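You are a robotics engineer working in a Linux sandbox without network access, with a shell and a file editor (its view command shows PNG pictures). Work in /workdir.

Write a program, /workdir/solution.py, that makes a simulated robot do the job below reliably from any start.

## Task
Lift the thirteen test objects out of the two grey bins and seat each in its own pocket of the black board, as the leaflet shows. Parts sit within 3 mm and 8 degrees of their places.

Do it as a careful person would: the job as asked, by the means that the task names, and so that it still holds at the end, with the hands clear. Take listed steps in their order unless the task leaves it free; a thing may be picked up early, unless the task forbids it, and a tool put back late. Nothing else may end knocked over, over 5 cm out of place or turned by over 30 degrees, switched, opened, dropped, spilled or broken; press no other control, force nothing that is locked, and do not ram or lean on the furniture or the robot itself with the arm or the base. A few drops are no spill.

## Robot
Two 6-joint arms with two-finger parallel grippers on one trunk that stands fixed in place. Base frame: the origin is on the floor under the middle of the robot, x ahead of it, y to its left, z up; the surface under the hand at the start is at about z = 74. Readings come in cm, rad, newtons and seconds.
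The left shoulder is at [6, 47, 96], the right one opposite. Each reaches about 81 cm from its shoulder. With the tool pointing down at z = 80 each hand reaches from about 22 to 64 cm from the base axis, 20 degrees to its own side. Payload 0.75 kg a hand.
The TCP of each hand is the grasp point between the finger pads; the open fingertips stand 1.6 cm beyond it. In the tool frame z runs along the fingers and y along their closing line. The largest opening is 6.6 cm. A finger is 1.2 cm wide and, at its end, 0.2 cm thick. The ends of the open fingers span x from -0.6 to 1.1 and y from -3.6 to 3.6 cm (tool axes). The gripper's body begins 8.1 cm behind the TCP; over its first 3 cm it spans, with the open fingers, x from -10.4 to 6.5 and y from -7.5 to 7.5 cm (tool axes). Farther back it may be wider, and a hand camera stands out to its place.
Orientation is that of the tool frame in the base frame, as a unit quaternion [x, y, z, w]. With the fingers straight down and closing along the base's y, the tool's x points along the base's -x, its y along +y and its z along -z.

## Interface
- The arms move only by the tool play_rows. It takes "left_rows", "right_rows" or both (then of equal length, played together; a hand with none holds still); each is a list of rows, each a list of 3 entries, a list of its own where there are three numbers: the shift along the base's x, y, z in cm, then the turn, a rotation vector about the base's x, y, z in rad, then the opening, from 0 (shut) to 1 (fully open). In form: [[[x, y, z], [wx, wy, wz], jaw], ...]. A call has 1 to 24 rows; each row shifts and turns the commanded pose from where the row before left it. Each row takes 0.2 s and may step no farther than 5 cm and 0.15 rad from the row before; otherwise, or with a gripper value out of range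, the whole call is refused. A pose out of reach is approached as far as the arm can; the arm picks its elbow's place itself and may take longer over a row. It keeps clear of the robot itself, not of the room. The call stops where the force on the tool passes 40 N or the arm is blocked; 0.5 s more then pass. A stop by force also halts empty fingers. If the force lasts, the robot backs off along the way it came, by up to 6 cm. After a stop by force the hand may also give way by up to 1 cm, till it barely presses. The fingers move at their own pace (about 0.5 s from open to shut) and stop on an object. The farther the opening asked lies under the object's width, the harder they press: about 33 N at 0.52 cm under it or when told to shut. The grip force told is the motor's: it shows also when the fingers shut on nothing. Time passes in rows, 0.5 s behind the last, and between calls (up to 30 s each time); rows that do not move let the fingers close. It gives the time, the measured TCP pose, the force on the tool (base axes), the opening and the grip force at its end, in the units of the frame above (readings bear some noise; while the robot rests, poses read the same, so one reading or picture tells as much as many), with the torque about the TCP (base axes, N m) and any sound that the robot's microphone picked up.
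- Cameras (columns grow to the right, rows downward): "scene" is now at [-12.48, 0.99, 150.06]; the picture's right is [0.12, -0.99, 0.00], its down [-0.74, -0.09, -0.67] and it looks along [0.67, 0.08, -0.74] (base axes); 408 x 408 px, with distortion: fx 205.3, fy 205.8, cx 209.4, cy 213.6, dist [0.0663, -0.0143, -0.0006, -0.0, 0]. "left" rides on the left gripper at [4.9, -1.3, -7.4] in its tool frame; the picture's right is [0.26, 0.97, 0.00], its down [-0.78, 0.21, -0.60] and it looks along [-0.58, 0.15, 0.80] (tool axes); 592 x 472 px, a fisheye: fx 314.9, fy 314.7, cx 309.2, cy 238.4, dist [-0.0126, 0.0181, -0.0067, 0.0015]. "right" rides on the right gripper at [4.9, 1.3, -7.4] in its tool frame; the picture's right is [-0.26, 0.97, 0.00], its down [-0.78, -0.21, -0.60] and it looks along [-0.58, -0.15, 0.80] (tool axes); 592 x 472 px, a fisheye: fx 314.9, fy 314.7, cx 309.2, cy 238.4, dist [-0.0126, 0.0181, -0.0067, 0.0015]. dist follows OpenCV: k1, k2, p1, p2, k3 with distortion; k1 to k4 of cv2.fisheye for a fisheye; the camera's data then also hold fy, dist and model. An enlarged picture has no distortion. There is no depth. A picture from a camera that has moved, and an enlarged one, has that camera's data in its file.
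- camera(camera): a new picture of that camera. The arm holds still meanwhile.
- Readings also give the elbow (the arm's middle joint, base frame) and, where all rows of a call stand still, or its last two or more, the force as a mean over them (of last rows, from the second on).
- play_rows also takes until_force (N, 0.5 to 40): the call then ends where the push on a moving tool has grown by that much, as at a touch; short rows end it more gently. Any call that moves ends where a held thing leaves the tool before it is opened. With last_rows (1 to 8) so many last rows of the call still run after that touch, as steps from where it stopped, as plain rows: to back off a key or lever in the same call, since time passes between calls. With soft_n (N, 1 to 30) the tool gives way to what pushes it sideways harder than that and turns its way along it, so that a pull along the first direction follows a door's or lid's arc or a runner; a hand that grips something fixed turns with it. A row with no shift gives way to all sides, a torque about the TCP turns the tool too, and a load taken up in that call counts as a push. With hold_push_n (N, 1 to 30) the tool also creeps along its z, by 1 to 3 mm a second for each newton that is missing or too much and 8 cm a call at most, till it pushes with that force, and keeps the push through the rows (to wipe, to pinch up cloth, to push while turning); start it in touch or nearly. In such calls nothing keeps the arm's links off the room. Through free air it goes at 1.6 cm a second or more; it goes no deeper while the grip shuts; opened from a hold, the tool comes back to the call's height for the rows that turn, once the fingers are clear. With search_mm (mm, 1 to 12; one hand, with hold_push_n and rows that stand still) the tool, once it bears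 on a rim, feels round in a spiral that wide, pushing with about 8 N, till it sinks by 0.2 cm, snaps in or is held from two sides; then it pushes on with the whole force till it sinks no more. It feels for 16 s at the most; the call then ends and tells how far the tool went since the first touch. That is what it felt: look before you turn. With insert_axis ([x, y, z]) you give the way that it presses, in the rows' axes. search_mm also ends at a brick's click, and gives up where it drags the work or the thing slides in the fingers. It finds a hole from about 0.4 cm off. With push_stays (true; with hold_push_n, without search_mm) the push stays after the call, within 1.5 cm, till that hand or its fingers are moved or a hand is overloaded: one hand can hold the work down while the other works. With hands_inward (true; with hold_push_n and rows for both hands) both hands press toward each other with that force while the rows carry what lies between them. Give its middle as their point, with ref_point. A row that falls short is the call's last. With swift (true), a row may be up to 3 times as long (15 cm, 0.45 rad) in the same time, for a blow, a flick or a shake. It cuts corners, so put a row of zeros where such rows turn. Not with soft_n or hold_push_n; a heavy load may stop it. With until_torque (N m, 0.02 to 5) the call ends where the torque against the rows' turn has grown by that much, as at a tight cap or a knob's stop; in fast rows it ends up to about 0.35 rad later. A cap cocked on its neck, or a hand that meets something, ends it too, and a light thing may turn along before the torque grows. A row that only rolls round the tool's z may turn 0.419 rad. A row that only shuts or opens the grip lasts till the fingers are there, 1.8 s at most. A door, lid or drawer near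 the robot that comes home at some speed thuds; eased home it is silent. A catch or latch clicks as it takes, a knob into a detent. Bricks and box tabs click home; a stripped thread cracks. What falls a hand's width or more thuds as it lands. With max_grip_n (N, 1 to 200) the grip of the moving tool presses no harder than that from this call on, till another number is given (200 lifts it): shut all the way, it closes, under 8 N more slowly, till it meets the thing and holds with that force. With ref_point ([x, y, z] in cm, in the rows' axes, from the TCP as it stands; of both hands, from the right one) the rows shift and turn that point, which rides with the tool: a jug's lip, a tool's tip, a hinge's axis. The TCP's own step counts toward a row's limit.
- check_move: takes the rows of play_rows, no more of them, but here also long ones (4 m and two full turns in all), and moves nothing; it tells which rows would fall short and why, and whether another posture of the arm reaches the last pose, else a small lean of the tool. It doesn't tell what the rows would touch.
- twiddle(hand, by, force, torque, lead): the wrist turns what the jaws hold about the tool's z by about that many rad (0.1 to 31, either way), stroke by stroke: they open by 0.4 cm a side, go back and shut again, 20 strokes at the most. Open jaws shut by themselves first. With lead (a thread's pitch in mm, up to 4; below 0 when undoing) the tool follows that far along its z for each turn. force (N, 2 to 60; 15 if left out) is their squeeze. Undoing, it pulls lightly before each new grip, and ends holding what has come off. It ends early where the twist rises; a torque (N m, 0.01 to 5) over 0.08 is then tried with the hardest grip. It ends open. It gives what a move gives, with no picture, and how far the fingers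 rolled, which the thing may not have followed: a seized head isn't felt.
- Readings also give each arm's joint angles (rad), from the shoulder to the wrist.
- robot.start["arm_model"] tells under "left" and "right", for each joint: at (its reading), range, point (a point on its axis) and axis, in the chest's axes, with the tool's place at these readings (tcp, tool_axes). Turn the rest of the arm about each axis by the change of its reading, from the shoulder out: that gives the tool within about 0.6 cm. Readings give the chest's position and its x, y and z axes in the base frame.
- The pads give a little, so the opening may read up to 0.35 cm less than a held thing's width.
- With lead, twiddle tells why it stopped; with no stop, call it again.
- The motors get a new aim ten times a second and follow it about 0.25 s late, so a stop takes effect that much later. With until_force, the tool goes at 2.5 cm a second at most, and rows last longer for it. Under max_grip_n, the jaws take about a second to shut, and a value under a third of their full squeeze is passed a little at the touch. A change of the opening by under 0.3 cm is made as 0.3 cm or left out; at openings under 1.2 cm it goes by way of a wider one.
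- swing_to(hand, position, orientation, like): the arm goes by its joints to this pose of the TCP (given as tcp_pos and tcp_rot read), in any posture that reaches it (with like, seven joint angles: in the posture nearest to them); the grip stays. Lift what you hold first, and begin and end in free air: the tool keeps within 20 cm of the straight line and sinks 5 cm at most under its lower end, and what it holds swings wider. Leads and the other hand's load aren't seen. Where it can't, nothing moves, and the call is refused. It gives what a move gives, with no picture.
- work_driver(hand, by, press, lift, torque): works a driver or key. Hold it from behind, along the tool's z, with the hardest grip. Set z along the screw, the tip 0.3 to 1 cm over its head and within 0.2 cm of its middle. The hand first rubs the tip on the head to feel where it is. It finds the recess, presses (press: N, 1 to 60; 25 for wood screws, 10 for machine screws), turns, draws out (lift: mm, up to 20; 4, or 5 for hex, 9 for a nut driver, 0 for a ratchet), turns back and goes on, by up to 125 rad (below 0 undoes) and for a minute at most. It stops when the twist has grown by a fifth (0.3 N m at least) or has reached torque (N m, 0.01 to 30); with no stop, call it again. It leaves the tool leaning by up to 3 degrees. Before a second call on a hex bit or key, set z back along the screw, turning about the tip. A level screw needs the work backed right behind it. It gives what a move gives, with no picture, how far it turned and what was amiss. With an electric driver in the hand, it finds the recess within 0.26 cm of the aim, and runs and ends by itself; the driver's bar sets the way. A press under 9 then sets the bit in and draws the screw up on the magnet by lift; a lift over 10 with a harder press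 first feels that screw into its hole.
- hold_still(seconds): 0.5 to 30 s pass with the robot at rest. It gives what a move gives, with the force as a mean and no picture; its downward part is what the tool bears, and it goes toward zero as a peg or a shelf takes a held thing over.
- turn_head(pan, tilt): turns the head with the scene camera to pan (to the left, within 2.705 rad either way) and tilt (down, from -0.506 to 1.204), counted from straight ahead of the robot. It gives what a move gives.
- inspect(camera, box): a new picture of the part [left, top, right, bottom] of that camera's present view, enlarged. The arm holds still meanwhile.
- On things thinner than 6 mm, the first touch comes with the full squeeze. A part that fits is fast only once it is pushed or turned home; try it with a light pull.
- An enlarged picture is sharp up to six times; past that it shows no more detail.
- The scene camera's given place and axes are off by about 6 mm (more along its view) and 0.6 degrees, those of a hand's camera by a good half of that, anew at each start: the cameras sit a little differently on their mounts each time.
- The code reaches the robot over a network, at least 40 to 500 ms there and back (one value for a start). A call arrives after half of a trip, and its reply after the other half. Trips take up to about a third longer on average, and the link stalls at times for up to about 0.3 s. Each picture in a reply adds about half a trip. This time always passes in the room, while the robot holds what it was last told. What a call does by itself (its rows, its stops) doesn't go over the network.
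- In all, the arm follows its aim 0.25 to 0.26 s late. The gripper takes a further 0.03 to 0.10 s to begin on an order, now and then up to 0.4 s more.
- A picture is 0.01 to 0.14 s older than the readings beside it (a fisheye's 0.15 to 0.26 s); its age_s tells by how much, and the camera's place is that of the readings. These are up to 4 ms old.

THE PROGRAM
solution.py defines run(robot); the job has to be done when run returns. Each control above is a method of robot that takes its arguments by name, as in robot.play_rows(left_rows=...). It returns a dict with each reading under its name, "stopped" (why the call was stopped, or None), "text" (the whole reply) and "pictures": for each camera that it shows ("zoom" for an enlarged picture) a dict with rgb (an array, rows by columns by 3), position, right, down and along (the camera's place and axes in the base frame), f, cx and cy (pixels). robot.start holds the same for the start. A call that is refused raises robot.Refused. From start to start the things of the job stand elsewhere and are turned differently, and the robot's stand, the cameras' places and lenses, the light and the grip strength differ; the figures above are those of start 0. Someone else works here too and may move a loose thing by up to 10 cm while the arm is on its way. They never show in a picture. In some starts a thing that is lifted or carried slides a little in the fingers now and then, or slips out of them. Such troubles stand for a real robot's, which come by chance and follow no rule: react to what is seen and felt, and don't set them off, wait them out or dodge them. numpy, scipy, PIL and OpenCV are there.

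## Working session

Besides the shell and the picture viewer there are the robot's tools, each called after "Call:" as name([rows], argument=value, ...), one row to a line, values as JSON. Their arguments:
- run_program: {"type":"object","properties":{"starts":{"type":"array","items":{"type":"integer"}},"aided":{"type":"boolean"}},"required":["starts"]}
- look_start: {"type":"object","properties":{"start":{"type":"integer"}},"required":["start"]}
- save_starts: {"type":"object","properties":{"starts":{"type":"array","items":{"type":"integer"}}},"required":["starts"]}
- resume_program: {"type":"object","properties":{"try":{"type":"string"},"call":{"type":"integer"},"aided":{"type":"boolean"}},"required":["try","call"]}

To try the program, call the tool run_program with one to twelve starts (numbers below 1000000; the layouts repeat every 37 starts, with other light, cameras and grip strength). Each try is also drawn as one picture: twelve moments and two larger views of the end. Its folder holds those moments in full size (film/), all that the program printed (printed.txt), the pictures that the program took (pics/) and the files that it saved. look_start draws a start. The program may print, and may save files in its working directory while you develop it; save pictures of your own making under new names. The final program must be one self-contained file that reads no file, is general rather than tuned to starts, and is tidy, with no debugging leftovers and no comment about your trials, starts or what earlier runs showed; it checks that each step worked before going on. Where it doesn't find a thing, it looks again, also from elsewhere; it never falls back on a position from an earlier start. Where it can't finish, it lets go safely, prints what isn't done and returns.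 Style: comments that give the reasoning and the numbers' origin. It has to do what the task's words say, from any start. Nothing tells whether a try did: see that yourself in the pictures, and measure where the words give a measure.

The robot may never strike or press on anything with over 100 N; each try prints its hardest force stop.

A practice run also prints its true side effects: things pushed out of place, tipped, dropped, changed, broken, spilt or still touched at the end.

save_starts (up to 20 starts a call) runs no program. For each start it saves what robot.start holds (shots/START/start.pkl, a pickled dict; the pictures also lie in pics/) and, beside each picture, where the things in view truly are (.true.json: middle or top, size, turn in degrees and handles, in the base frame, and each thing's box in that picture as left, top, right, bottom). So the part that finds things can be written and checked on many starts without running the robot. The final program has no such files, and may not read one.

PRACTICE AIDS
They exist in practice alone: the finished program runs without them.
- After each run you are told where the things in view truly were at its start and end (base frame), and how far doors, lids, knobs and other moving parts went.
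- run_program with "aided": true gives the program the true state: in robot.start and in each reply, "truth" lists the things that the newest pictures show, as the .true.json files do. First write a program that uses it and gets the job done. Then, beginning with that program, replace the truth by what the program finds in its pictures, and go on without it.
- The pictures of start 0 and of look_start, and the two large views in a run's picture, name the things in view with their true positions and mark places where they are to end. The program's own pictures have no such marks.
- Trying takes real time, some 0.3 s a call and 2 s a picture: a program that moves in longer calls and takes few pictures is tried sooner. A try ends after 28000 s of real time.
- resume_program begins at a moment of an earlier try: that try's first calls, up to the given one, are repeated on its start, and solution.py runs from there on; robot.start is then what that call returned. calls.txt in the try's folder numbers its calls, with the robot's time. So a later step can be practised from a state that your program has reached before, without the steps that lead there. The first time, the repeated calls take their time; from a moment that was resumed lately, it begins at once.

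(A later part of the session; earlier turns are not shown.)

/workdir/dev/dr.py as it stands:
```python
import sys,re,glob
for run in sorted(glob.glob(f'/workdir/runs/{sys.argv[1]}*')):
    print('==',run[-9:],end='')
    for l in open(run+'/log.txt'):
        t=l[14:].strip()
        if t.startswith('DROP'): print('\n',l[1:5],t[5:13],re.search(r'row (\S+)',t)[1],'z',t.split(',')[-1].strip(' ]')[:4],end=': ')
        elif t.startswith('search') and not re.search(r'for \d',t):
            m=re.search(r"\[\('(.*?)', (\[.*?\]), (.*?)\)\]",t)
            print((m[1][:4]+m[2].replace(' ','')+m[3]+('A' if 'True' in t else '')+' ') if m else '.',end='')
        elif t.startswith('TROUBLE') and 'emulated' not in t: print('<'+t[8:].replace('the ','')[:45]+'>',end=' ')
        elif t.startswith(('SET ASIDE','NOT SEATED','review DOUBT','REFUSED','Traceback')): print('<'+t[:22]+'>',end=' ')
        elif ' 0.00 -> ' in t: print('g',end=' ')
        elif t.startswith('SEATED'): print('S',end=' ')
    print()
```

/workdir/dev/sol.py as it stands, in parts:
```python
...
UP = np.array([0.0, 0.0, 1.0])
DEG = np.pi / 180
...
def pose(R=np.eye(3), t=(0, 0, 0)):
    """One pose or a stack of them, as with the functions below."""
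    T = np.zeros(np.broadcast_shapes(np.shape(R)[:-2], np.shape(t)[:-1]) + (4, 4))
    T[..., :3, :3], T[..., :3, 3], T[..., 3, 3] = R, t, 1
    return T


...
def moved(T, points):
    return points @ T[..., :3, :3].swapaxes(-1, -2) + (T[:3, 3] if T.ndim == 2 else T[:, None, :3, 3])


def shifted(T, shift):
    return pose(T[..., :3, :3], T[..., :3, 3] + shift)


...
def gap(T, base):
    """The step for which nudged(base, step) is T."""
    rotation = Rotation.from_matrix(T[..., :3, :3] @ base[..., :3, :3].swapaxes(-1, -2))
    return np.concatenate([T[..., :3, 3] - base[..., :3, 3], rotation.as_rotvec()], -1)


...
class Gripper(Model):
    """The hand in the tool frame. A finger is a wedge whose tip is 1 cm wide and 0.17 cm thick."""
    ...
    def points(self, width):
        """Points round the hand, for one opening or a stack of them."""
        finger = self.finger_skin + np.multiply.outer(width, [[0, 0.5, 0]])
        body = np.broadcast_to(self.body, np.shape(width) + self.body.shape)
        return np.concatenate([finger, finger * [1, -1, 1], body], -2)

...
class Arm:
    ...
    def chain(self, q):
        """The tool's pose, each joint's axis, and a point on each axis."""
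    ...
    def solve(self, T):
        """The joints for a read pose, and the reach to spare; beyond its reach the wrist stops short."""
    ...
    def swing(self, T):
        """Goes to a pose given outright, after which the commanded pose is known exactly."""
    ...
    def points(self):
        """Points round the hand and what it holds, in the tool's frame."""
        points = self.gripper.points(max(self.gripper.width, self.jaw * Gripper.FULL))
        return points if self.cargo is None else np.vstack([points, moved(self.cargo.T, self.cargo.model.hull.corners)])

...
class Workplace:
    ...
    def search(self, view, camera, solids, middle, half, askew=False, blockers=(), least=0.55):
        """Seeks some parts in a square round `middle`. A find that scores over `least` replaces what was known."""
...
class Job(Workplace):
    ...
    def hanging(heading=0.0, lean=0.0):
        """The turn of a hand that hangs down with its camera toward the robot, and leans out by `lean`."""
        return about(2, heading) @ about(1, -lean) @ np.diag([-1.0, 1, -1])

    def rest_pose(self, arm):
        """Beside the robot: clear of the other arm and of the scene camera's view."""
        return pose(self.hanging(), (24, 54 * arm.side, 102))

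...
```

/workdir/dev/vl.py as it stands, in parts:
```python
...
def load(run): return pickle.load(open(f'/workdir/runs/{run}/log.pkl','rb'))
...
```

View /workdir/runs/029_start1017/film.png

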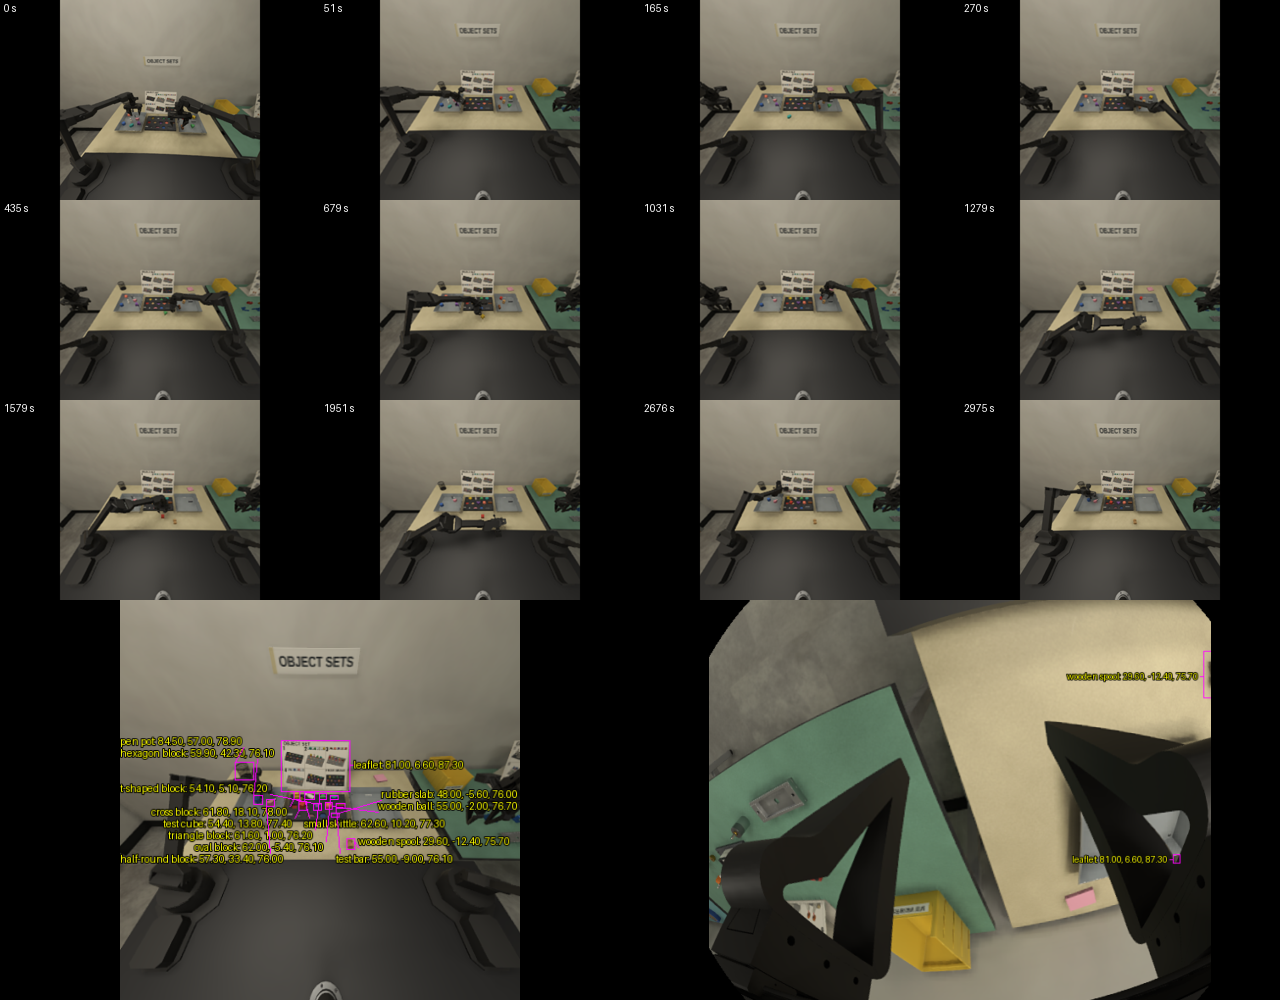

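```bash
cd /workdir && python - <<'EOF'
import pickle,numpy as np
np.set_printoptions(linewidth=220,suppress=True,precision=2)
for run in ('029_start1017','029_start1015'):
    D=pickle.load(open(f'/workdir/runs/{run}/data.pkl','rb')); call=0; prev=None; n=0
    print(run)
    for d in D:
        if d['kind']=='look': call=d['call']
        if d['kind']=='move' and d['arm']=='left':
            big=np.abs(d['offset']).max()>0.06
            if big and n<5:
                if n==0:
                    for p in hist[-4:]: print('   before',p[0],'q0',p[1]['q0'],'goal',p[1]['goal'],'q',p[1]['q'],'off',p[1]['offset']*1000)
                print('  call',call,'q0',d['q0'],'goal',d['goal'],'q',d['q'],'off',d['offset']*1000); n+=1
            hist=(hist if 'hist' in globals() else [])+[(call,d)]
EOF
```

```text
029_start1017
   before 419 q0 [ 0.33 -0.53  2.2   0.06  1.46  0.34] goal [-0.97  0.85  0.82  0.06  1.3  -0.  ] q [-0.98  0.85  0.8   0.05  1.31 -0.01] off [ -1.08 -18.11   4.95  -0.05 -13.53  -1.44]
   before 428 q0 [-0.98  0.85  0.8   0.05  1.31 -0.01] goal [ 0.32 -0.53  2.2   0.07  1.47  0.33] q [ 0.32 -0.53  2.2   0.07  1.46  0.33] off [  3.53 -12.87  -3.54  -3.33   4.66  -0.86]
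   before 428 q0 [ 0.32 -0.53  2.2   0.07  1.46  0.33] goal [-1.45  0.98  0.82  0.69  1.19  1.39] q [-1.45  0.98  0.83  0.69  1.18  1.39] off [ -2.63  -7.33 -16.67   5.49  -0.33   2.29]
   before 437 q0 [-1.45  0.98  0.83  0.69  1.18  1.39] goal [-1.42  1.09  0.75  0.7   1.13  1.38] q [-1.44  1.04  0.8   0.7   1.14  1.4 ] off [ 17.62  43.38 -52.93  10.66  -9.09 -18.4 ]
  call 439 q0 [-1.44  1.04  0.8   0.7   1.14  1.4 ] goal [-1.42  1.14  0.74  0.72  1.1   1.35] q [-1.43  1.03  0.82  0.7   1.12  1.38] off [ 15.34 102.62 -85.32  20.85 -24.65 -28.21]
  call 441 q0 [-1.43  1.03  0.82  0.7   1.12  1.38] goal [-1.42  1.16  0.74  0.72  1.09  1.34] q [-1.44  1.02  0.83  0.71  1.11  1.39] off [  24.73  132.1  -104.71   17.2   -27.04  -51.91]
  call 441 q0 [-1.44  1.02  0.83  0.71  1.11  1.39] goal [-1.42  1.16  0.74  0.72  1.09  1.34] q [-1.44  1.02  0.83  0.71  1.11  1.39] off [  25.79  131.3  -102.91   18.32  -31.32  -50.13]
  call 441 q0 [-1.44  1.03  0.81  0.71  1.11  1.4 ] goal [-1.46  0.98  0.83  0.7   1.18  1.37] q [-1.47  0.9   0.82  0.68  1.25  1.44] off [ 17.03  40.88   3.55  29.28 -69.63 -68.32]
  call 447 q0 [-1.47  0.9   0.82  0.68  1.25  1.44] goal [-1.42  1.09  0.76  0.71  1.13  1.38] q [-1.44  0.99  0.8   0.7   1.17  1.41] off [ 24.39 100.17 -55.53  20.72 -52.86 -39.67]
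029_start1015
   before 404 q0 [-0.84  1.05  0.83  0.51  0.96 -1.05] goal [-0.84  1.07  0.83  0.52  0.94 -1.06] q [-0.84  1.07  0.83  0.52  0.94 -1.06] off [  1.44 -13.23   4.22   7.4   -8.54  -6.47]
   before 406 q0 [-0.84  1.07  0.83  0.52  0.94 -1.06] goal [-0.84  1.01  0.83  0.5   1.   -1.03] q [-0.84  1.02  0.82  0.5   1.   -1.02] off [  1.47 -45.48  -6.37   1.19  -2.95  -6.75]
   before 409 q0 [-0.84  1.02  0.82  0.5   1.   -1.02] goal [ 0.35 -0.53  2.21  0.05  1.48  0.35] q [ 0.35 -0.54  2.21  0.06  1.47  0.35] off [ 7.93 -8.84 -2.23 -8.05  6.04  6.78]
   before 443 q0 [ 0.35 -0.54  2.21  0.06  1.47  0.35] goal [-1.33  0.82  1.2   0.79  1.25  1.25] q [-1.33  0.83  1.2   0.79  1.25  1.25] off [ -2.69 -11.73  -8.5    3.44  -3.83   2.17]
  call 451 q0 [-1.33  0.83  1.2   0.79  1.25  1.25] goal [-1.28  0.89  1.22  0.83  1.15  1.22] q [-1.31  0.85  1.2   0.81  1.22  1.24] off [ 36.33  39.08  15.45  32.35 -75.98 -23.7 ]
  call 453 q0 [-1.31  0.85  1.2   0.81  1.22  1.24] goal [-1.28  0.94  1.21  0.85  1.12  1.19] q [-1.33  0.84  1.2   0.8   1.24  1.23] off [  55.28   90.65   -1.01   57.06 -121.56  -48.71]
  call 455 q0 [-1.33  0.84  1.2   0.8   1.24  1.23] goal [-1.28  0.96  1.2   0.85  1.11  1.18] q [-1.34  0.84  1.19  0.8   1.25  1.23] off [  63.13  112.62    2.3    60.79 -142.41  -56.67]
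  call 455 q0 [-1.34  0.84  1.19  0.8   1.25  1.23] goal [-1.28  0.96  1.2   0.85  1.11  1.18] q [-1.34  0.84  1.2   0.8   1.24  1.23] off [  61.19  115.78   -5.8    62.09 -133.9   -57.88]
  call 455 q0 [-1.34  0.84  1.2   0.8   1.24  1.23] goal [-1.33  0.81  1.22  0.8   1.24  1.25] q [-1.38  0.74  1.13  0.76  1.41  1.32] off [  57.53   38.66   89.47   48.39 -175.93  -73.32]
```

```bash
cd /workdir && awk -F'[][ ]+' '$2>=429 && $2<=456' runs/029_start1017/log.txt | cut -c1-210 | sed -E 's/jump \[[^]]*\]//' | head -40; sed -n '436,446p' runs/029_start1017/calls.txt | cut -c1-300; ls runs/029_start1017 | grep -v look
```

```text
[ 429 1072.8]   look 143 l   | boa85 bin73 cub89 rub78 tri65 sma82 bar93 t-s92 | 0.3s
[ 429 1072.8] search 144 3.2s for wooden spool () False [] 12
[ 429 1072.8] search 145 7.3s for wooden spool () True [] 12
[ 431 1093.5]   move l by [-15.84  56.55  13.  ] err [ 0.01  0.08 -0.07  0.34 -0.06 -0.39] dq [-2 -1  3  5 -5  4] F [7.6, 2.9, 2.0] w 6.57
[ 432 1093.5] search 146 1.7s for wooden spool (False,)  [] 12
[ 433 1093.5] search 147 1.5s for wooden spool (False,)  [] 12
[ 434 1093.5] search 148 1.1s for wooden spool (False,)  [] 12
[ 435 1093.5] search 149 1.6s for wooden spool (False,)  [('wooden s', [29.1, -12.5, 75.7], 0.0)] 13
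[ 435 1093.5] PICK wooden spool cost 6.4 w 3.4 left at [ 26.79 -12.47  76.34] lean -34 q [-1.42  1.17  0.73  0.72  1.09  1.35] spare 0.9
[ 437 1112.4]   move l by [  0.3  -67.33 -16.67] err [ 0.05  0.05 -0.07  0.08 -0.06 -0.21] dq [ 1 -3  8  2 -6  1] F [-2.4, 19.6, 0.6] w 4.88
[ 438 1112.4]   look 150 l   | bin85 rub84 spo97 | 0.2s
[ 439 1115.0]   !! play_rows None {'left hand out of reach, approached as far as the arm can': "row 6 (row 6: the arm would meet the robot's body; short by 0.3 cm and 0.0 rad)"}
[ 439 1115.0]   move l by [ 2.12 -0.55 -4.33] err [-1.01  0.03  1.82  0.14 -0.01 -1.38] dq [-15 -53  44  -4   4  15] F [-3.7, 17.7, 8.9] w 4.88
[ 440 1115.0]   look 151 l   | bin84 rub91 spo98 | 0.3s
[ 441 1117.3]   !! play_rows None {'left hand out of reach, approached as far as the arm can': "row 4 (row 4: the arm would meet the robot's body; short by 0.4 cm and 0.0 rad)"}
[ 441 1117.3]   move l by [ 0.94 -0.17 -4.36] err [-0.86  0.24  4.3  -0.48  0.15 -0.85] dq [ -12 -111   75  -13   19   24] F [-1.2, 13.4, 7.8] w 4.88
[ 442 1117.3]   look 152 l   | bin85 rub93 spo98 | 0.3s
[ 443 1122.1]   move l by [ 0.92 -0.17 -5.34] err [-1.28  0.05  5.52 -0.17 -0.42 -2.36] dq [ -20 -140   93   -8   20   46] F [-3.0, 19.0, 9.2] w 4.88
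[ 444 1126.5]   move l by [ 1.28 -0.05 -5.52] err [-1.27  0.07  5.49 -0.2  -0.41 -2.11] dq [ -20 -138   90   -8   23   43] F [-4.3, 19.1, 10.6] w 4.88
[ 445 1127.6]   jaw l 0.00 -> 0.0 grip 25.5
[ 446 1128.9]   jaw l 4.90 -> 4.92 grip 0.1
[ 446 1128.9] TROUBLE the fingers didn't close on the wooden spool as expected
[ 446 1128.9] PICK wooden spool cost 6.3 w 3.4 left at [ 26.79 -12.43  76.33] lean -35 q [-1.42  1.16  0.74  0.72  1.09  1.34] spare 1.0
[ 447 1134.2]   move l by [-0.95  0.76  2.4 ] err [-0.99  0.2   4.94 -0.06 -0.12 -1.05] dq [-16 -82  -8 -19  67  62] F [3.0, -28.0, -2.0] w 4.92
[ 448 1134.2]   look 153 l   | bin73 rub81 spo98 | 0.2s
[ 449 1139.5]   move l by [ 3.25 -0.73 -9.35] err [-1.05  0.14  4.96 -0.55 -0.38 -0.73] dq [ -18 -105   43   -9   44   32] F [-1.3, 3.3, 4.1] w 4.92
[ 450 1139.5]   look 154 l   | bin79 rub84 spo97 | 0.2s
[ 451 1145.3]   move l by [ 0.99 -0.23 -7.44] err [-0.77  0.33  4.57 -0.35 -0.27 -0.84] dq [ -12 -117   80   -6   22   24] F [-3.4, 20.6, 2.7] w 4.92
[ 452 1145.3]   look 155 l   | bin88 rub93 spo98 | 0.2s
[ 453 1150.0]   move l by [ 0.8  -0.32 -5.6 ] err [-1.09  0.08  5.45 -0.23 -0.48 -2.07] dq [ -18 -137   90   -7   21   44] F [-2.7, 18.8, 8.4] w 4.92
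[ 454 1154.3]   move l by [ 1.09 -0.08 -5.45] err [-0.91 -0.02  5.56 -0.76 -0.46 -1.78] dq [ -15 -136   85   -7   18   39] F [-2.1, 7.9, 8.5] w 4.92
[ 455 1155.5]   jaw l 0.00 -> 0.0 grip 24.7
[ 456 1156.6]   jaw l 4.90 -> 4.88 grip 0.1
[ 456 1156.6] TROUBLE the fingers didn't close on the wooden spool as expected
[ 456 1156.6] PICK wooden spool cost 6.3 w 3.4 left at [ 26.82 -12.44  76.33] lean -35 q [-1.42  1.16  0.74  0.73  1.09  1.34] spare 1.0
436 1107.1 s play_rows
437 1112.4 s play_rows
438 1112.7 s camera
439 1115.0 s play_rows
440 1115.3 s camera
441 1117.3 s play_rows
442 1117.5 s camera
443 1122.1 s play_rows
444 1126.5 s play_rows
445 1127.6 s play_rows
446 1128.9 s play_rows
cal_left.jpg
cal_right.jpg
calls.txt
data.pkl
film
film.png
log.txt
pics
printed.txt
solution.py
```

```bash
cd /workdir && grep -h -o "{'[a-z]* hand out of reach.*" runs/0{17,18,2}*/log.txt | sed -E 's/[0-9.]+/N/g; s/(left|right) hand//' | sort | uniq -c; grep -c "out of reach" runs/0{17,18,2}*/log.txt | grep -v ":0"; grep -h "out of reach" runs/0{17,18,20,22,23,24,27}*/log.txt | cut -c1-220 | head -5; python - <<'EOF'
import pickle,numpy as np,glob
np.set_printoptions(linewidth=220,suppress=True,precision=1)
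A=[];T=[];O=[];L=[]
for f in sorted(glob.glob('/workdir/runs/02[2348]_*/data.pkl')):
    for d in pickle.load(open(f,'rb')):
        if d['kind']=='move' and np.abs(d['offset']).max()>0:
            (T if d['touching'] else A).append(np.abs(d['q']-d['goal'])*1000); O.append(np.abs(d['offset'])*1000); L.append(d['bias'])
for n,X in (('free',A),('touch',T),('offset',O)):
    X=np.array(X); print(n,len(X),[np.percentile(X,p,axis=0).round().astype(int).tolist() for p in (99,99.9,100)])
L=np.array(L); print(L.min(0).T); print(L.max(0).T)
EOF
```

```text
      7 {' out of reach, approached as far as the arm can': "row N (row N: the arm would meet the robot's body; short by N cm and N rad)"}
runs/029_start1015/log.txt:4
runs/029_start1017/log.txt:3
free 5434 [[6, 9, 15, 12, 13, 14], [8, 25, 30, 43, 17, 43], [10, 29, 51, 77, 25, 75]]
touch 568 [[3, 11, 14, 12, 13, 15], [5, 14, 19, 25, 14, 23], [5, 16, 21, 36, 14, 32]]
offset 6002 [[7, 47, 23, 15, 16, 16], [9, 51, 29, 46, 23, 48], [13, 55, 35, 83, 27, 88]]
[[ -2.8  -2.  -11.   -4.8  -7.4 -12.8]
 [  0.    0.3  -0.   -0.3  -0.4   0. ]
 [  0.7   1.3   0.7  -1.    0.2  -1.2]]
[[2.8 8.1 4.9 9.7 6.9 6.2]
 [0.  0.6 0.3 3.4 2.2 0. ]
 [4.8 3.5 3.2 5.2 5.3 5.3]]
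```

```bash
cd /workdir && cat > dev/tweak.py <<'EOF'
def _probe(job):
    out = []
    for arm in job.arms:
        arm.swing(job.rest_pose(arm))
    for arm in job.arms:
      for x in ((20, 24, 28, 32, 36) if arm.side > 0 else (24, 32)):
        for y in (55, 30, 10, -5, -20):
            for lean, dh in ((0, 0), (45, 0), (40, 40), (40, -40), (-30, 0), (-30, -60)):
                p = np.array([x, y * arm.side, 99.0]); heading = np.arctan2(*(p - arm.shoulder)[1::-1]) + dh * DEG * arm.side
                T = pose(job.hanging(heading, lean * DEG), p)
                Ts = shifted(T, np.outer(-np.arange(24.0), UP)); q, spare = arm.solve(Ts)
                if spare.min() < 0.5 or (q < arm.LOW).any() or (q > arm.HIGH).any(): continue
                step = gap(T, arm.command)
                rows = [[step[:3].round(2).tolist(), step[3:].round(3).tolist(), 1]] + [[[0, 0, -1], [0, 0, 0], 1]] * 23
                try: rep = job.robot.check_move(**{arm.name + "_rows": rows}); txt = rep["text"]
                except job.robot.Refused as e: txt = "REFUSED " + str(e)
                out.append((arm.name, x, y, lean, dh, Ts, q, arm.chain(q)[2], txt))
    pickle.dump(out, open("probe.pkl", "wb"))
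Job.prepare = _probe
Job.do = lambda self: {}
EOF
```

```text
(no output)
```

Call:
run_program(starts=[1017], aided=true)

```text
start 1017: the program ran to its end; ended at 28 s after 111 calls; force stops 0; side effects: none; picture: runs/030_start1017/film.png
truly, at the start (base frame, cm): cross block middle [65.0, -36.4, 76.0], turned 98.0 degrees; small skittle middle [55.9, 40.8, 77.6], turned 152.0 degrees; triangle block middle [50.9, -32.1, 76.0], turned -168.0 degrees; oval block middle [49.5, 38.2, 75.9], turned -47.0 degrees; test cube middle [63.2, -23.6, 76.0], turned -118.0 degrees; wooden spool middle [56.4, -25.8, 76.6], turned -180.0 degrees; t-shaped block middle [52.4, 31.0, 76.0], turned -142.0 degrees; wooden ball middle [65.8, 47.0, 76.5], turned 38.0 degrees; test bar middle [48.8, -19.6, 75.9], turned -172.0 degrees; steel cylinder middle [64.4, 39.0, 76.8], turned -144.0 degrees; half-round block middle [58.9, 34.4, 76.0], turned 102.0 degrees; hexagon block middle [51.8, 48.1, 76.1], turned 69.0 degrees; rubber slab middle [57.9, -34.5, 75.8], turned -89.0 degrees
truly, at the end (base frame, cm): cross block middle [65.0, -36.4, 76.0], turned 98.0 degrees; small skittle middle [55.9, 40.8, 77.6], turned 152.0 degrees; triangle block middle [50.9, -32.1, 76.0], turned -168.0 degrees; oval block middle [49.5, 38.2, 75.9], turned -47.0 degrees; test cube middle [63.2, -23.6, 76.0], turned -118.0 degrees; wooden spool middle [56.4, -25.8, 76.6], turned -180.0 degrees; t-shaped block middle [52.4, 31.0, 76.0], turned -142.0 degrees; wooden ball middle [65.8, 47.0, 76.5], turned 38.0 degrees; test bar middle [48.8, -19.6, 75.9], turned -172.0 degrees; steel cylinder middle [64.4, 39.0, 76.8], turned -144.0 degrees; half-round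 block middle [58.9, 34.4, 76.0], turned 102.0 degrees; hexagon block middle [51.8, 48.1, 76.1], turned 69.0 degrees; rubber slab middle [57.9, -34.5, 75.8], turned -89.0 degrees
All thirteen parts are seated.
```

```bash
cd /workdir && python - <<'EOF'
import pickle,re,numpy as np,collections
np.set_printoptions(linewidth=220,suppress=True,precision=1)
O=pickle.load(open('runs/030_start1017/probe.pkl','rb'))
print(len(O)); seen=set()
for o in O:
    k=re.sub(r'[0-9.]+','N',o[-1])[:60]
    if k not in seen: seen.add(k); print(o[:5],o[-1][:330].replace('\n',' | '))
EOF
```

```text
109
('left', 20, 55, 0, 0) left hand would fall short: row 16, 17, 18, 19, 20, 21, 22, 23, 24 (row 16: the arm would meet the robot's body; short by 1.3 cm and 0.0 rad; no clear posture reaches the last pose from here)
('left', 20, 10, 40, -40) left hand would fall short: row 15, 16, 17, 18, 19, 20, 21, 22, 23, 24 (row 15: the arm would meet the robot's body; short by 0.5 cm and 0.0 rad; no clear posture reaches the last pose from here)
('left', 24, 55, 0, 0) every row is in reach
('left', 24, 30, -30, -60) left hand would fall short: row 19, 20, 21, 22, 23, 24 (row 19: the arm would meet the robot's body; short by 0.7 cm and 0.0 rad; no clear posture reaches the last pose from here; it does with the tool turned by [0.105, 0.436, 0.262] rad about the base axes)
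('left', 24, 10, 0, 0) left hand would fall short: row 21, 22, 23, 24 (row 21: the arm would meet the robot's body; short by 0.5 cm and 0.0 rad; no clear posture reaches the last pose from here; it does with the tool turned by [-0.122, 0.227, 0.0] rad about the base axes)
('left', 24, 10, 40, -40) left hand would fall short: row 24 (row 24: the arm would meet the robot's body; short by 1.2 cm and 0.0 rad; no clear posture reaches the last pose from here; it does with the tool turned by [0.052, 0.192, -0.175] rad about the base axes)
('left', 24, -20, 45, 0) left hand would fall short: row 18, 19, 20, 21, 22, 23, 24 (row 18: the arm would meet the robot's body; short by 0.6 cm and 0.0 rad; no clear posture reaches the last pose from here)
('left', 28, 30, 40, 40) left hand would fall short: row 20, 21, 22, 23, 24 (row 20: the arm would meet the robot's body; short by 1.2 cm and 0.0 rad; another posture of the arm reaches the last pose)
('right', 24, 30, -30, -60) right hand would fall short: row 19, 20, 21, 22, 23, 24 (row 19: the arm would meet the robot's body; short by 0.7 cm and 0.0 rad; no clear posture reaches the last pose from here; it does with the tool turned by [-0.105, 0.436, -0.262] rad about the base axes)
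('right', 24, 10, 0, 0) right hand would fall short: row 21, 22, 23, 24 (row 21: the arm would meet the robot's body; short by 0.5 cm and 0.0 rad; no clear posture reaches the last pose from here; it does with the tool turned by [-0.087, 0.244, 0.0] rad about the base axes)
('right', 24, 10, 40, -40) right hand would fall short: row 24 (row 24: the arm would meet the robot's body; short by 1.2 cm and 0.0 rad; no clear posture reaches the last pose from here; it does with the tool turned by [-0.209, 0.087, 0.122] rad about the base axes)
('right', 24, -20, 45, 0) right hand would fall short: row 18, 19, 20, 21, 22, 23, 24 (row 18: the arm would meet the robot's body; short by 0.6 cm and 0.0 rad; no clear posture reaches the last pose from here)
```

```bash
cd /workdir/dev && cat > ko.py <<'EOF'
from vl import *
import re
np.set_printoptions(linewidth=220,suppress=True,precision=1)
O=pickle.load(open('../runs/030_start1017/probe.pkl','rb'))
G=Gripper(1); P=G.points(6.6); free=[]
for name,x,y,lean,dh,Ts,q,pts,txt in O:
    if name!='left': continue
    m=re.search(r'\(row (\d+): ([^;]*)',txt)
    k=int(m[1])-1 if m else 23
    W=moved(Ts[k],P)
    low=W[W[:,0]<21]; lowz=low[:,2].min() if len(low) else 0
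    if m: print((x,y,lean,dh),'tcp z %.0f'%Ts[k][2,3],'wrist',pts[k][3],'elbow',pts[k][2],'min x %.1f'%W[:,0].min(),'at z %.1f'%W[W[:,0].argmin(),2],'lowest z of x<21: %.1f'%lowz)
    else: free.append((round(W[:,0].min(),1),round(lowz,1),(x,y,lean,dh),pts[k][3].round().tolist()))
for f in sorted(free)[:14]: print('free',*f)
EOF
python ko.py
```

```text
(20, 55, 0, 0) tcp z 84 wrist [ 20.  55. 104.] elbow [  2.6  45.1 126.3] min x 14.0 at z 91.3 lowest z of x<21: 82.3
(20, 55, -30, 0) tcp z 84 wrist [ 28.7  60.  101.3] elbow [ 13.2  51.1 125.4] min x 16.9 at z 82.9 lowest z of x<21: 82.4
(20, 55, -30, -60) tcp z 84 wrist [ 28.6  50.  101.3] elbow [ 11.8  47.8 126. ] min x 16.9 at z 82.9 lowest z of x<21: 82.4
(20, 30, 0, 0) tcp z 84 wrist [ 20.  30. 104.] elbow [  7.4  45.3 126.5] min x 12.6 at z 91.3 lowest z of x<21: 82.3
(20, 30, -30, 0) tcp z 84 wrist [ 26.3  22.3 101.3] elbow [ 13.9  37.5 124. ] min x 15.1 at z 91.6 lowest z of x<21: 82.4
(20, 30, -30, -60) tcp z 84 wrist [ 16.5  20.7 101.3] elbow [  9.7  37.8 124.9] min x 10.4 at z 91.4 lowest z of x<21: 82.4
(20, 10, 0, 0) tcp z 84 wrist [ 20.  10. 104.] elbow [ 11.6  32.3 122.2] min x 12.1 at z 91.3 lowest z of x<21: 82.3
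(20, 10, 40, 40) tcp z 84 wrist [ 8.8 16.3 99.3] elbow [  7.2  33.8 123.6] min x 3.1 at z 99.4 lowest z of x<21: 82.1
(20, 10, 40, -40) tcp z 85 wrist [ 24.2  22.1 100.3] elbow [ 13.3  37.  124. ] min x 13.8 at z 92.3 lowest z of x<21: 83.1
(20, 10, -30, 0) tcp z 84 wrist [ 23.5   0.7 101.3] elbow [ 14.2  25.2 115.8] min x 13.5 at z 91.6 lowest z of x<21: 82.4
(20, 10, -30, -60) tcp z 84 wrist [ 13.7   2.3 101.3] elbow [  9.5  26.5 118.4] min x 7.6 at z 90.1 lowest z of x<21: 82.4
(20, -5, 0, 0) tcp z 84 wrist [ 20.  -5. 104.] elbow [ 12.6  22.6 113.2] min x 12.1 at z 91.3 lowest z of x<21: 82.3
(20, -5, 40, 40) tcp z 84 wrist [ 9.5  2.4 99.3] elbow [  7.7  25.8 118. ] min x 3.7 at z 99.4 lowest z of x<21: 82.1
(20, -5, 40, -40) tcp z 85 wrist [ 25.4   6.6 100.3] elbow [ 15.   28.2 118.4] min x 14.3 at z 92.3 lowest z of x<21: 83.1
(20, -20, 45, 0) tcp z 85 wrist [17.1 -6.2 99.1] elbow [ 11.5  20.8 110.9] min x 10.8 at z 90.2 lowest z of x<21: 83.2
(24, 30, -30, -60) tcp z 81 wrist [21.7 20.3 98.3] elbow [ 13.2  34.8 123.1] min x 15.0 at z 88.4 lowest z of x<21: 79.4
(24, 10, 0, 0) tcp z 79 wrist [24. 10. 99.] elbow [ 14.5  29.6 119.6] min x 16.1 at z 86.3 lowest z of x<21: 77.3
(24, 10, 40, 40) tcp z 81 wrist [12.3 15.2 96.3] elbow [  9.2  30.8 121.7] min x 6.6 at z 96.4 lowest z of x<21: 80.7
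(24, 10, 40, -40) tcp z 76 wrist [27.1 22.5 91.3] elbow [ 19.3  31.5 118.8] min x 17.4 at z 83.3 lowest z of x<21: 74.1
(24, 10, -30, -60) tcp z 81 wrist [18.4  1.7 98.3] elbow [ 12.1  24.9 116.3] min x 12.7 at z 87.1 lowest z of x<21: 80.1
(24, -5, 0, 0) tcp z 79 wrist [24. -5. 99.] elbow [ 14.9  21.3 110.1] min x 16.1 at z 86.3 lowest z of x<21: 77.3
(24, -5, 40, 40) tcp z 81 wrist [13.   1.6 96.3] elbow [  9.5  24.  115.9] min x 7.2 at z 96.4 lowest z of x<21: 80.4
(24, -20, 45, 0) tcp z 82 wrist [20.3 -6.4 96.1] elbow [ 13.2  20.  108.5] min x 14.4 at z 87.2 lowest z of x<21: 80.2
(28, 30, 40, 40) tcp z 80 wrist [15.2 29.5 95.3] elbow [ 11.5  36.6 124.2] min x 10.4 at z 95.4 lowest z of x<21: 81.4
(28, 10, 40, 40) tcp z 80 wrist [15.9 14.2 95.3] elbow [ 11.2  29.6 120.6] min x 10.4 at z 95.4 lowest z of x<21: 81.4
free 10.9 77.4 (28, -5, 40, 40) [17.0, 1.0, 91.0]
free 14.2 78.8 (32, 10, 40, 40) [20.0, 13.0, 91.0]
free 14.2 79.5 (32, 30, 40, 40) [19.0, 28.0, 91.0]
free 14.5 79.5 (32, 55, 40, -40) [20.0, 60.0, 91.0]
free 14.6 79.5 (32, -5, 40, 40) [20.0, 0.0, 91.0]
free 17.0 74.8 (24, 30, 0, 0) [24.0, 30.0, 96.0]
free 17.8 77.8 (28, 10, -30, -60) [23.0, 1.0, 93.0]
free 17.9 74.4 (24, 10, -30, 0) [28.0, 1.0, 93.0]
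free 18.0 74.1 (24, -5, 40, -40) [29.0, 7.0, 91.0]
free 18.1 76.7 (24, 55, 0, 0) [24.0, 55.0, 96.0]
free 18.1 77.4 (28, -20, 45, 0) [24.0, -7.0, 90.0]
free 18.2 88.8 (36, 10, 40, 40) [23.0, 12.0, 91.0]
free 18.2 88.8 (36, 30, 40, 40) [23.0, 28.0, 91.0]
free 18.4 88.8 (36, -5, 40, 40) [24.0, -1.0, 91.0]
```

```bash
cd /workdir && d=029_start306; n=$(grep -n "force on the tool" runs/$d/log.txt | head -1 | cut -d: -f1); sed -n "$((n-13)),$((n+8))p" runs/$d/log.txt | grep -v "  !!" | cut -c1-200 | sed -E 's/ dq \[[^]]*\]//; s/jump \[[^]]*\]//; s/stopped in row ([0-9]+) .*limit at ([0-9]+) N.*/row \1 \2N/'; python dev/dr.py 029_start306 | cut -c1-260;  python dev/dr.py 029_start1016 | cut -c1-260
```

```text
[  56  131.7]   move r by [25.91 -6.78  2.01] err [ 0.02  0.01  0.08 -0.15  0.03  0.2 ] F [-8.5, -5.4, 4.8] w 4.5
[  57  131.7]   look 17 r  cargo sup 0.83 d [ 0.    0.   -0.01 -0.01 -0.19  0.04] est-true [-1.38 -0.86  0.01] tilt 3 | boa88 bin46 cub94 | 0.3s
[  58  134.3]   move r by [ 0.07  0.22 -0.6 ] err [-0.01 -0.06 -0.06  0.12  0.21  0.16] F [-10.6, -10.2, 6.5] w 4.5
[  59  134.3]   look 18 r  cargo sup 0.85 d [ 0.    0.    0.   -0.    0.13 -0.  ] est-true [-1.34 -0.89  0.02] tilt 3 | boa77 bin48 | 0.2s
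[  60  136.8]   move r by [ 0.04  0.04 -0.59] err [-0.09 -0.05 -0.16 -0.12  0.29  0.11] F [-11.7, -11.9, 6.0] w 4.5
[  61  136.8]   look 19 r  cargo sup 0.88 d [-0.01 -0.   -0.   -0.01  0.13  0.04] est-true [-1.41 -0.86 -0.04] tilt 3 | boa82 bin52 | 0.2s
[  61  136.8]   miss 0.12 up 1.09 [ 0.01 -0.12  1.08 -0.11  0.44 -0.  ]
[  63  140.8] DROP oval block row 4/8 at [67.31, -7.0, 77.87]
[  63  140.8] TROUBLE right arm: emulated slip
[  63  140.8]   move r by [ 0.01  0.09 -1.06] err [ 0.09  0.    0.08 -0.08 -0.32  0.2 ] F [-3.8, -4.0, 5.6] w 4.51
[  64  143.4]  dest [65.39 -6.44 76.59] tilt 4 cost 31.8 right at [64.69 -6.62 78.16] lean 59 q [ 0.68  1.21  0.78 -1.14  0.41  1.41] spare 0.2
[  64  143.4]  dest [65.39 -6.44 76.59] tilt 4 cost 31.8 right at [64.69 -6.62 78.16] lean 59 q [ 0.68  1.21  0.78 -1.14  0.41  1.41] spare 0.2
[  64  143.4]  dest [65.39 -6.44 76.59] tilt 4 cost 31.8 right at [64.69 -6.62 78.16] lean 59 q [ 0.68  1.21  0.78 -1.14  0.41  1.41] spare 0.2
[  65  175.3] TROUBLE right arm: row 7 40N
[  65  175.3]   move r by [-0.05  0.05  5.2 ] err [ 0.02 -0.09 -4.63 -0.78  0.63 -0.16] F [-7.3, -6.8, 2.2] w 4.51
[  66  177.9]  dest [65.39 -6.44 76.59] tilt 4 cost 31.8 right at [64.69 -6.62 78.16] lean 59 q [ 0.68  1.21  0.78 -1.14  0.41  1.41] spare 0.2
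[  66  177.9]  dest [65.39 -6.44 76.59] tilt 4 cost 31.8 right at [64.69 -6.62 78.16] lean 59 q [ 0.68  1.21  0.78 -1.14  0.41  1.41] spare 0.2
[  66  177.9]  dest [65.39 -6.44 76.59] tilt 4 cost 31.8 right at [64.69 -6.62 78.16] lean 59 q [ 0.68  1.21  0.78 -1.14  0.41  1.41] spare 0.2
[  67  211.5]   move r by [-0.04  0.04  4.63] err [ 0.52  0.34  1.67  0.68 -1.22 -0.13] F [11.7, 9.4, -9.8] w 4.5
[  69  216.2]   move r by [-0.08  0.06 -3.36] err [ 0.04 -0.01  0.32 -0.1  -0.42 -0.11] F [15.3, 14.6, -10.9] w 4.5
[  70  216.2]   look 20 r  cargo sup 0.94 d [ 0.33 -0.09  0.48 -6.2   3.25 -3.49] est-true [-1.36 -0.91  0.02] tilt 2 | boa89 bin46 cub94 | 0.6s
== _start306g g 
   63 oval blo 4/8 z 77.8: <right arm: stopped in row 7 (right hand): for> 
   72 oval blo 13/24 z 80.6: oval[39.2,-7.7,75.4]0.0 g g S g g 
  153 triangle 12/24 z 81.2: tria[60.7,-0.6,77.4]1.0 g 
  168 triangle 3/12 z 80.3: S g 
  198 small sk 8/24 z 84.6: smal[61.7,36.9,75.7]0.0 g 
  214 small sk 9/24 z 82.3: smal[51.1,30.6,75.7]0.0 g S g 
  259 cross bl 9/24 z 81.5: cros[53.5,-11.4,77.4]1.0 g 
  276 cross bl 9/21 z 78.9: cros[42.8,-1.5,75.6]1.0 g S g 
  323 test bar 6/24 z 81.8: test[51.6,-21.5,75.9]1.0 g 
  340 test bar 17/24 z 84.4: test[56.2,-20.5,75.4]-0.01 g S g 
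  382 wooden b 8/24 z 84.5: wood[61.4,27.5,76.5]1.0 g 
  398 wooden b 6/24 z 84.0: wood[63.4,19.8,77.9]1.0 g S g g 
  456 t-shaped 8/22 z 81.1: ...t-sh[36.9,1.7,75.6]1.0 g 
  478 t-shaped 12/24 z 78.9: t-sh[39.9,0.5,75.6]1.0 g S g 
  522 wooden s 16/24 z 81.0: wood[45.1,-8.9,76.2]1.0 g 
  541 wooden s 8/23 z 84.5: .wood[52.7,7.7,77.2]0.42A g g S g 
  602 test cub 16/24 z 81.0: test[40.6,-12.0,75.6]1.0 g 
  621 test cub 9/24 z 83.9: .test[51.9,0.2,77.3]0.71A <no grip takes test cube to its pocket> <no grip takes test cube to its pocket> .rubb[58.4,-37.4,75.8]1.0 g S g 
  665 hexagon  17/24 z 82.2: hexa[45.7,15.1,75.7]1.0 g g g g g 
  755 hexagon  2/8 z 78.2: <NOT SEATED hexagon blo> <hexagon block isn't in its pocket> .......................hexa[50.3,1.1,78.1]0.47A test[54.8,-3.1,77.4]1.0 .<hexagon block isn't where it was> .hexa[51.3,1.2,77.0]0.47A g S g 
  862 half-rou 16/24 z 80.0: half[40.7,11.1,75.6]1.0 g 
  879 half-rou 7/24 z 81.7: half[43.6,8.1,75.0]-0.0 g g g S g 
  953 steel cy 15/23 z 81.9: stee[55.6,15.6,76.8]0.01 g 
  971 steel cy 14/24 z 81.0: stee[54.8,13.3,76.8]-0.0 g S g g S 
== start1016....rubb[46.8,-43.4,75.8]1.0 g 
   44 oval blo 8/24 z 84.1: oval[47.4,20.2,75.9]1.0 g g 
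   85 oval blo 4/9 z 79.1: S g S g g 
  160 small sk 12/24 z 81.0: smal[48.6,0.3,77.1]-0.0 g 
  183 small sk 11/24 z 80.5: smal[56.2,1.5,77.1]0.01 g .<small skittle isn't where it was> smal[39.3,-7.4,75.3]-0.0 g S g 
  257 cross bl 15/24 z 81.5: cros[38.4,-20.5,76.2]-0.0 g g 
  295 cross bl 12/24 z 82.6: ....cros[32.0,15.4,75.6]1.0 g S g 
  352 test bar 14/24 z 81.5: test[56.6,-18.0,76.8]-0.0 g 
  369 test bar 8/24 z 81.4: test[47.3,-14.0,76.8]-0.0 g g S g 
  432 wooden b 14/24 z 80.8: .wood[54.9,2.0,76.9]1.0A g 
  462 wooden b 4/10 z 78.7: S g 
  495 t-shaped 11/24 z 81.3: t-sh[46.1,8.7,77.4]1.0 g S g S g 
  568 test cub 5/10 z 78.4: g 
  593 test cub 14/24 z 80.9: test[51.6,7.3,77.4]1.0 g S .g 
  638 rubber s 4/11 z 79.1: rubb[47.0,-43.6,75.8]1.0 g 
  655 rubber s 7/24 z 83.1: rubb[49.8,-31.4,75.8]1.0 g S g S g 
  719 half-rou 12/24 z 84.0: half[50.6,10.1,77.1]0.0 ..g 
  737 half-rou 9/24 z 81.9: half[41.2,11.7,75.6]1.0 g <NOT SEATED half-round > S g 
  785 steel cy 7/11 z 80.3: 
  790 steel cy 11/22 z 81.7: stee[48.3,7.1,76.8]0.0 g S 
```

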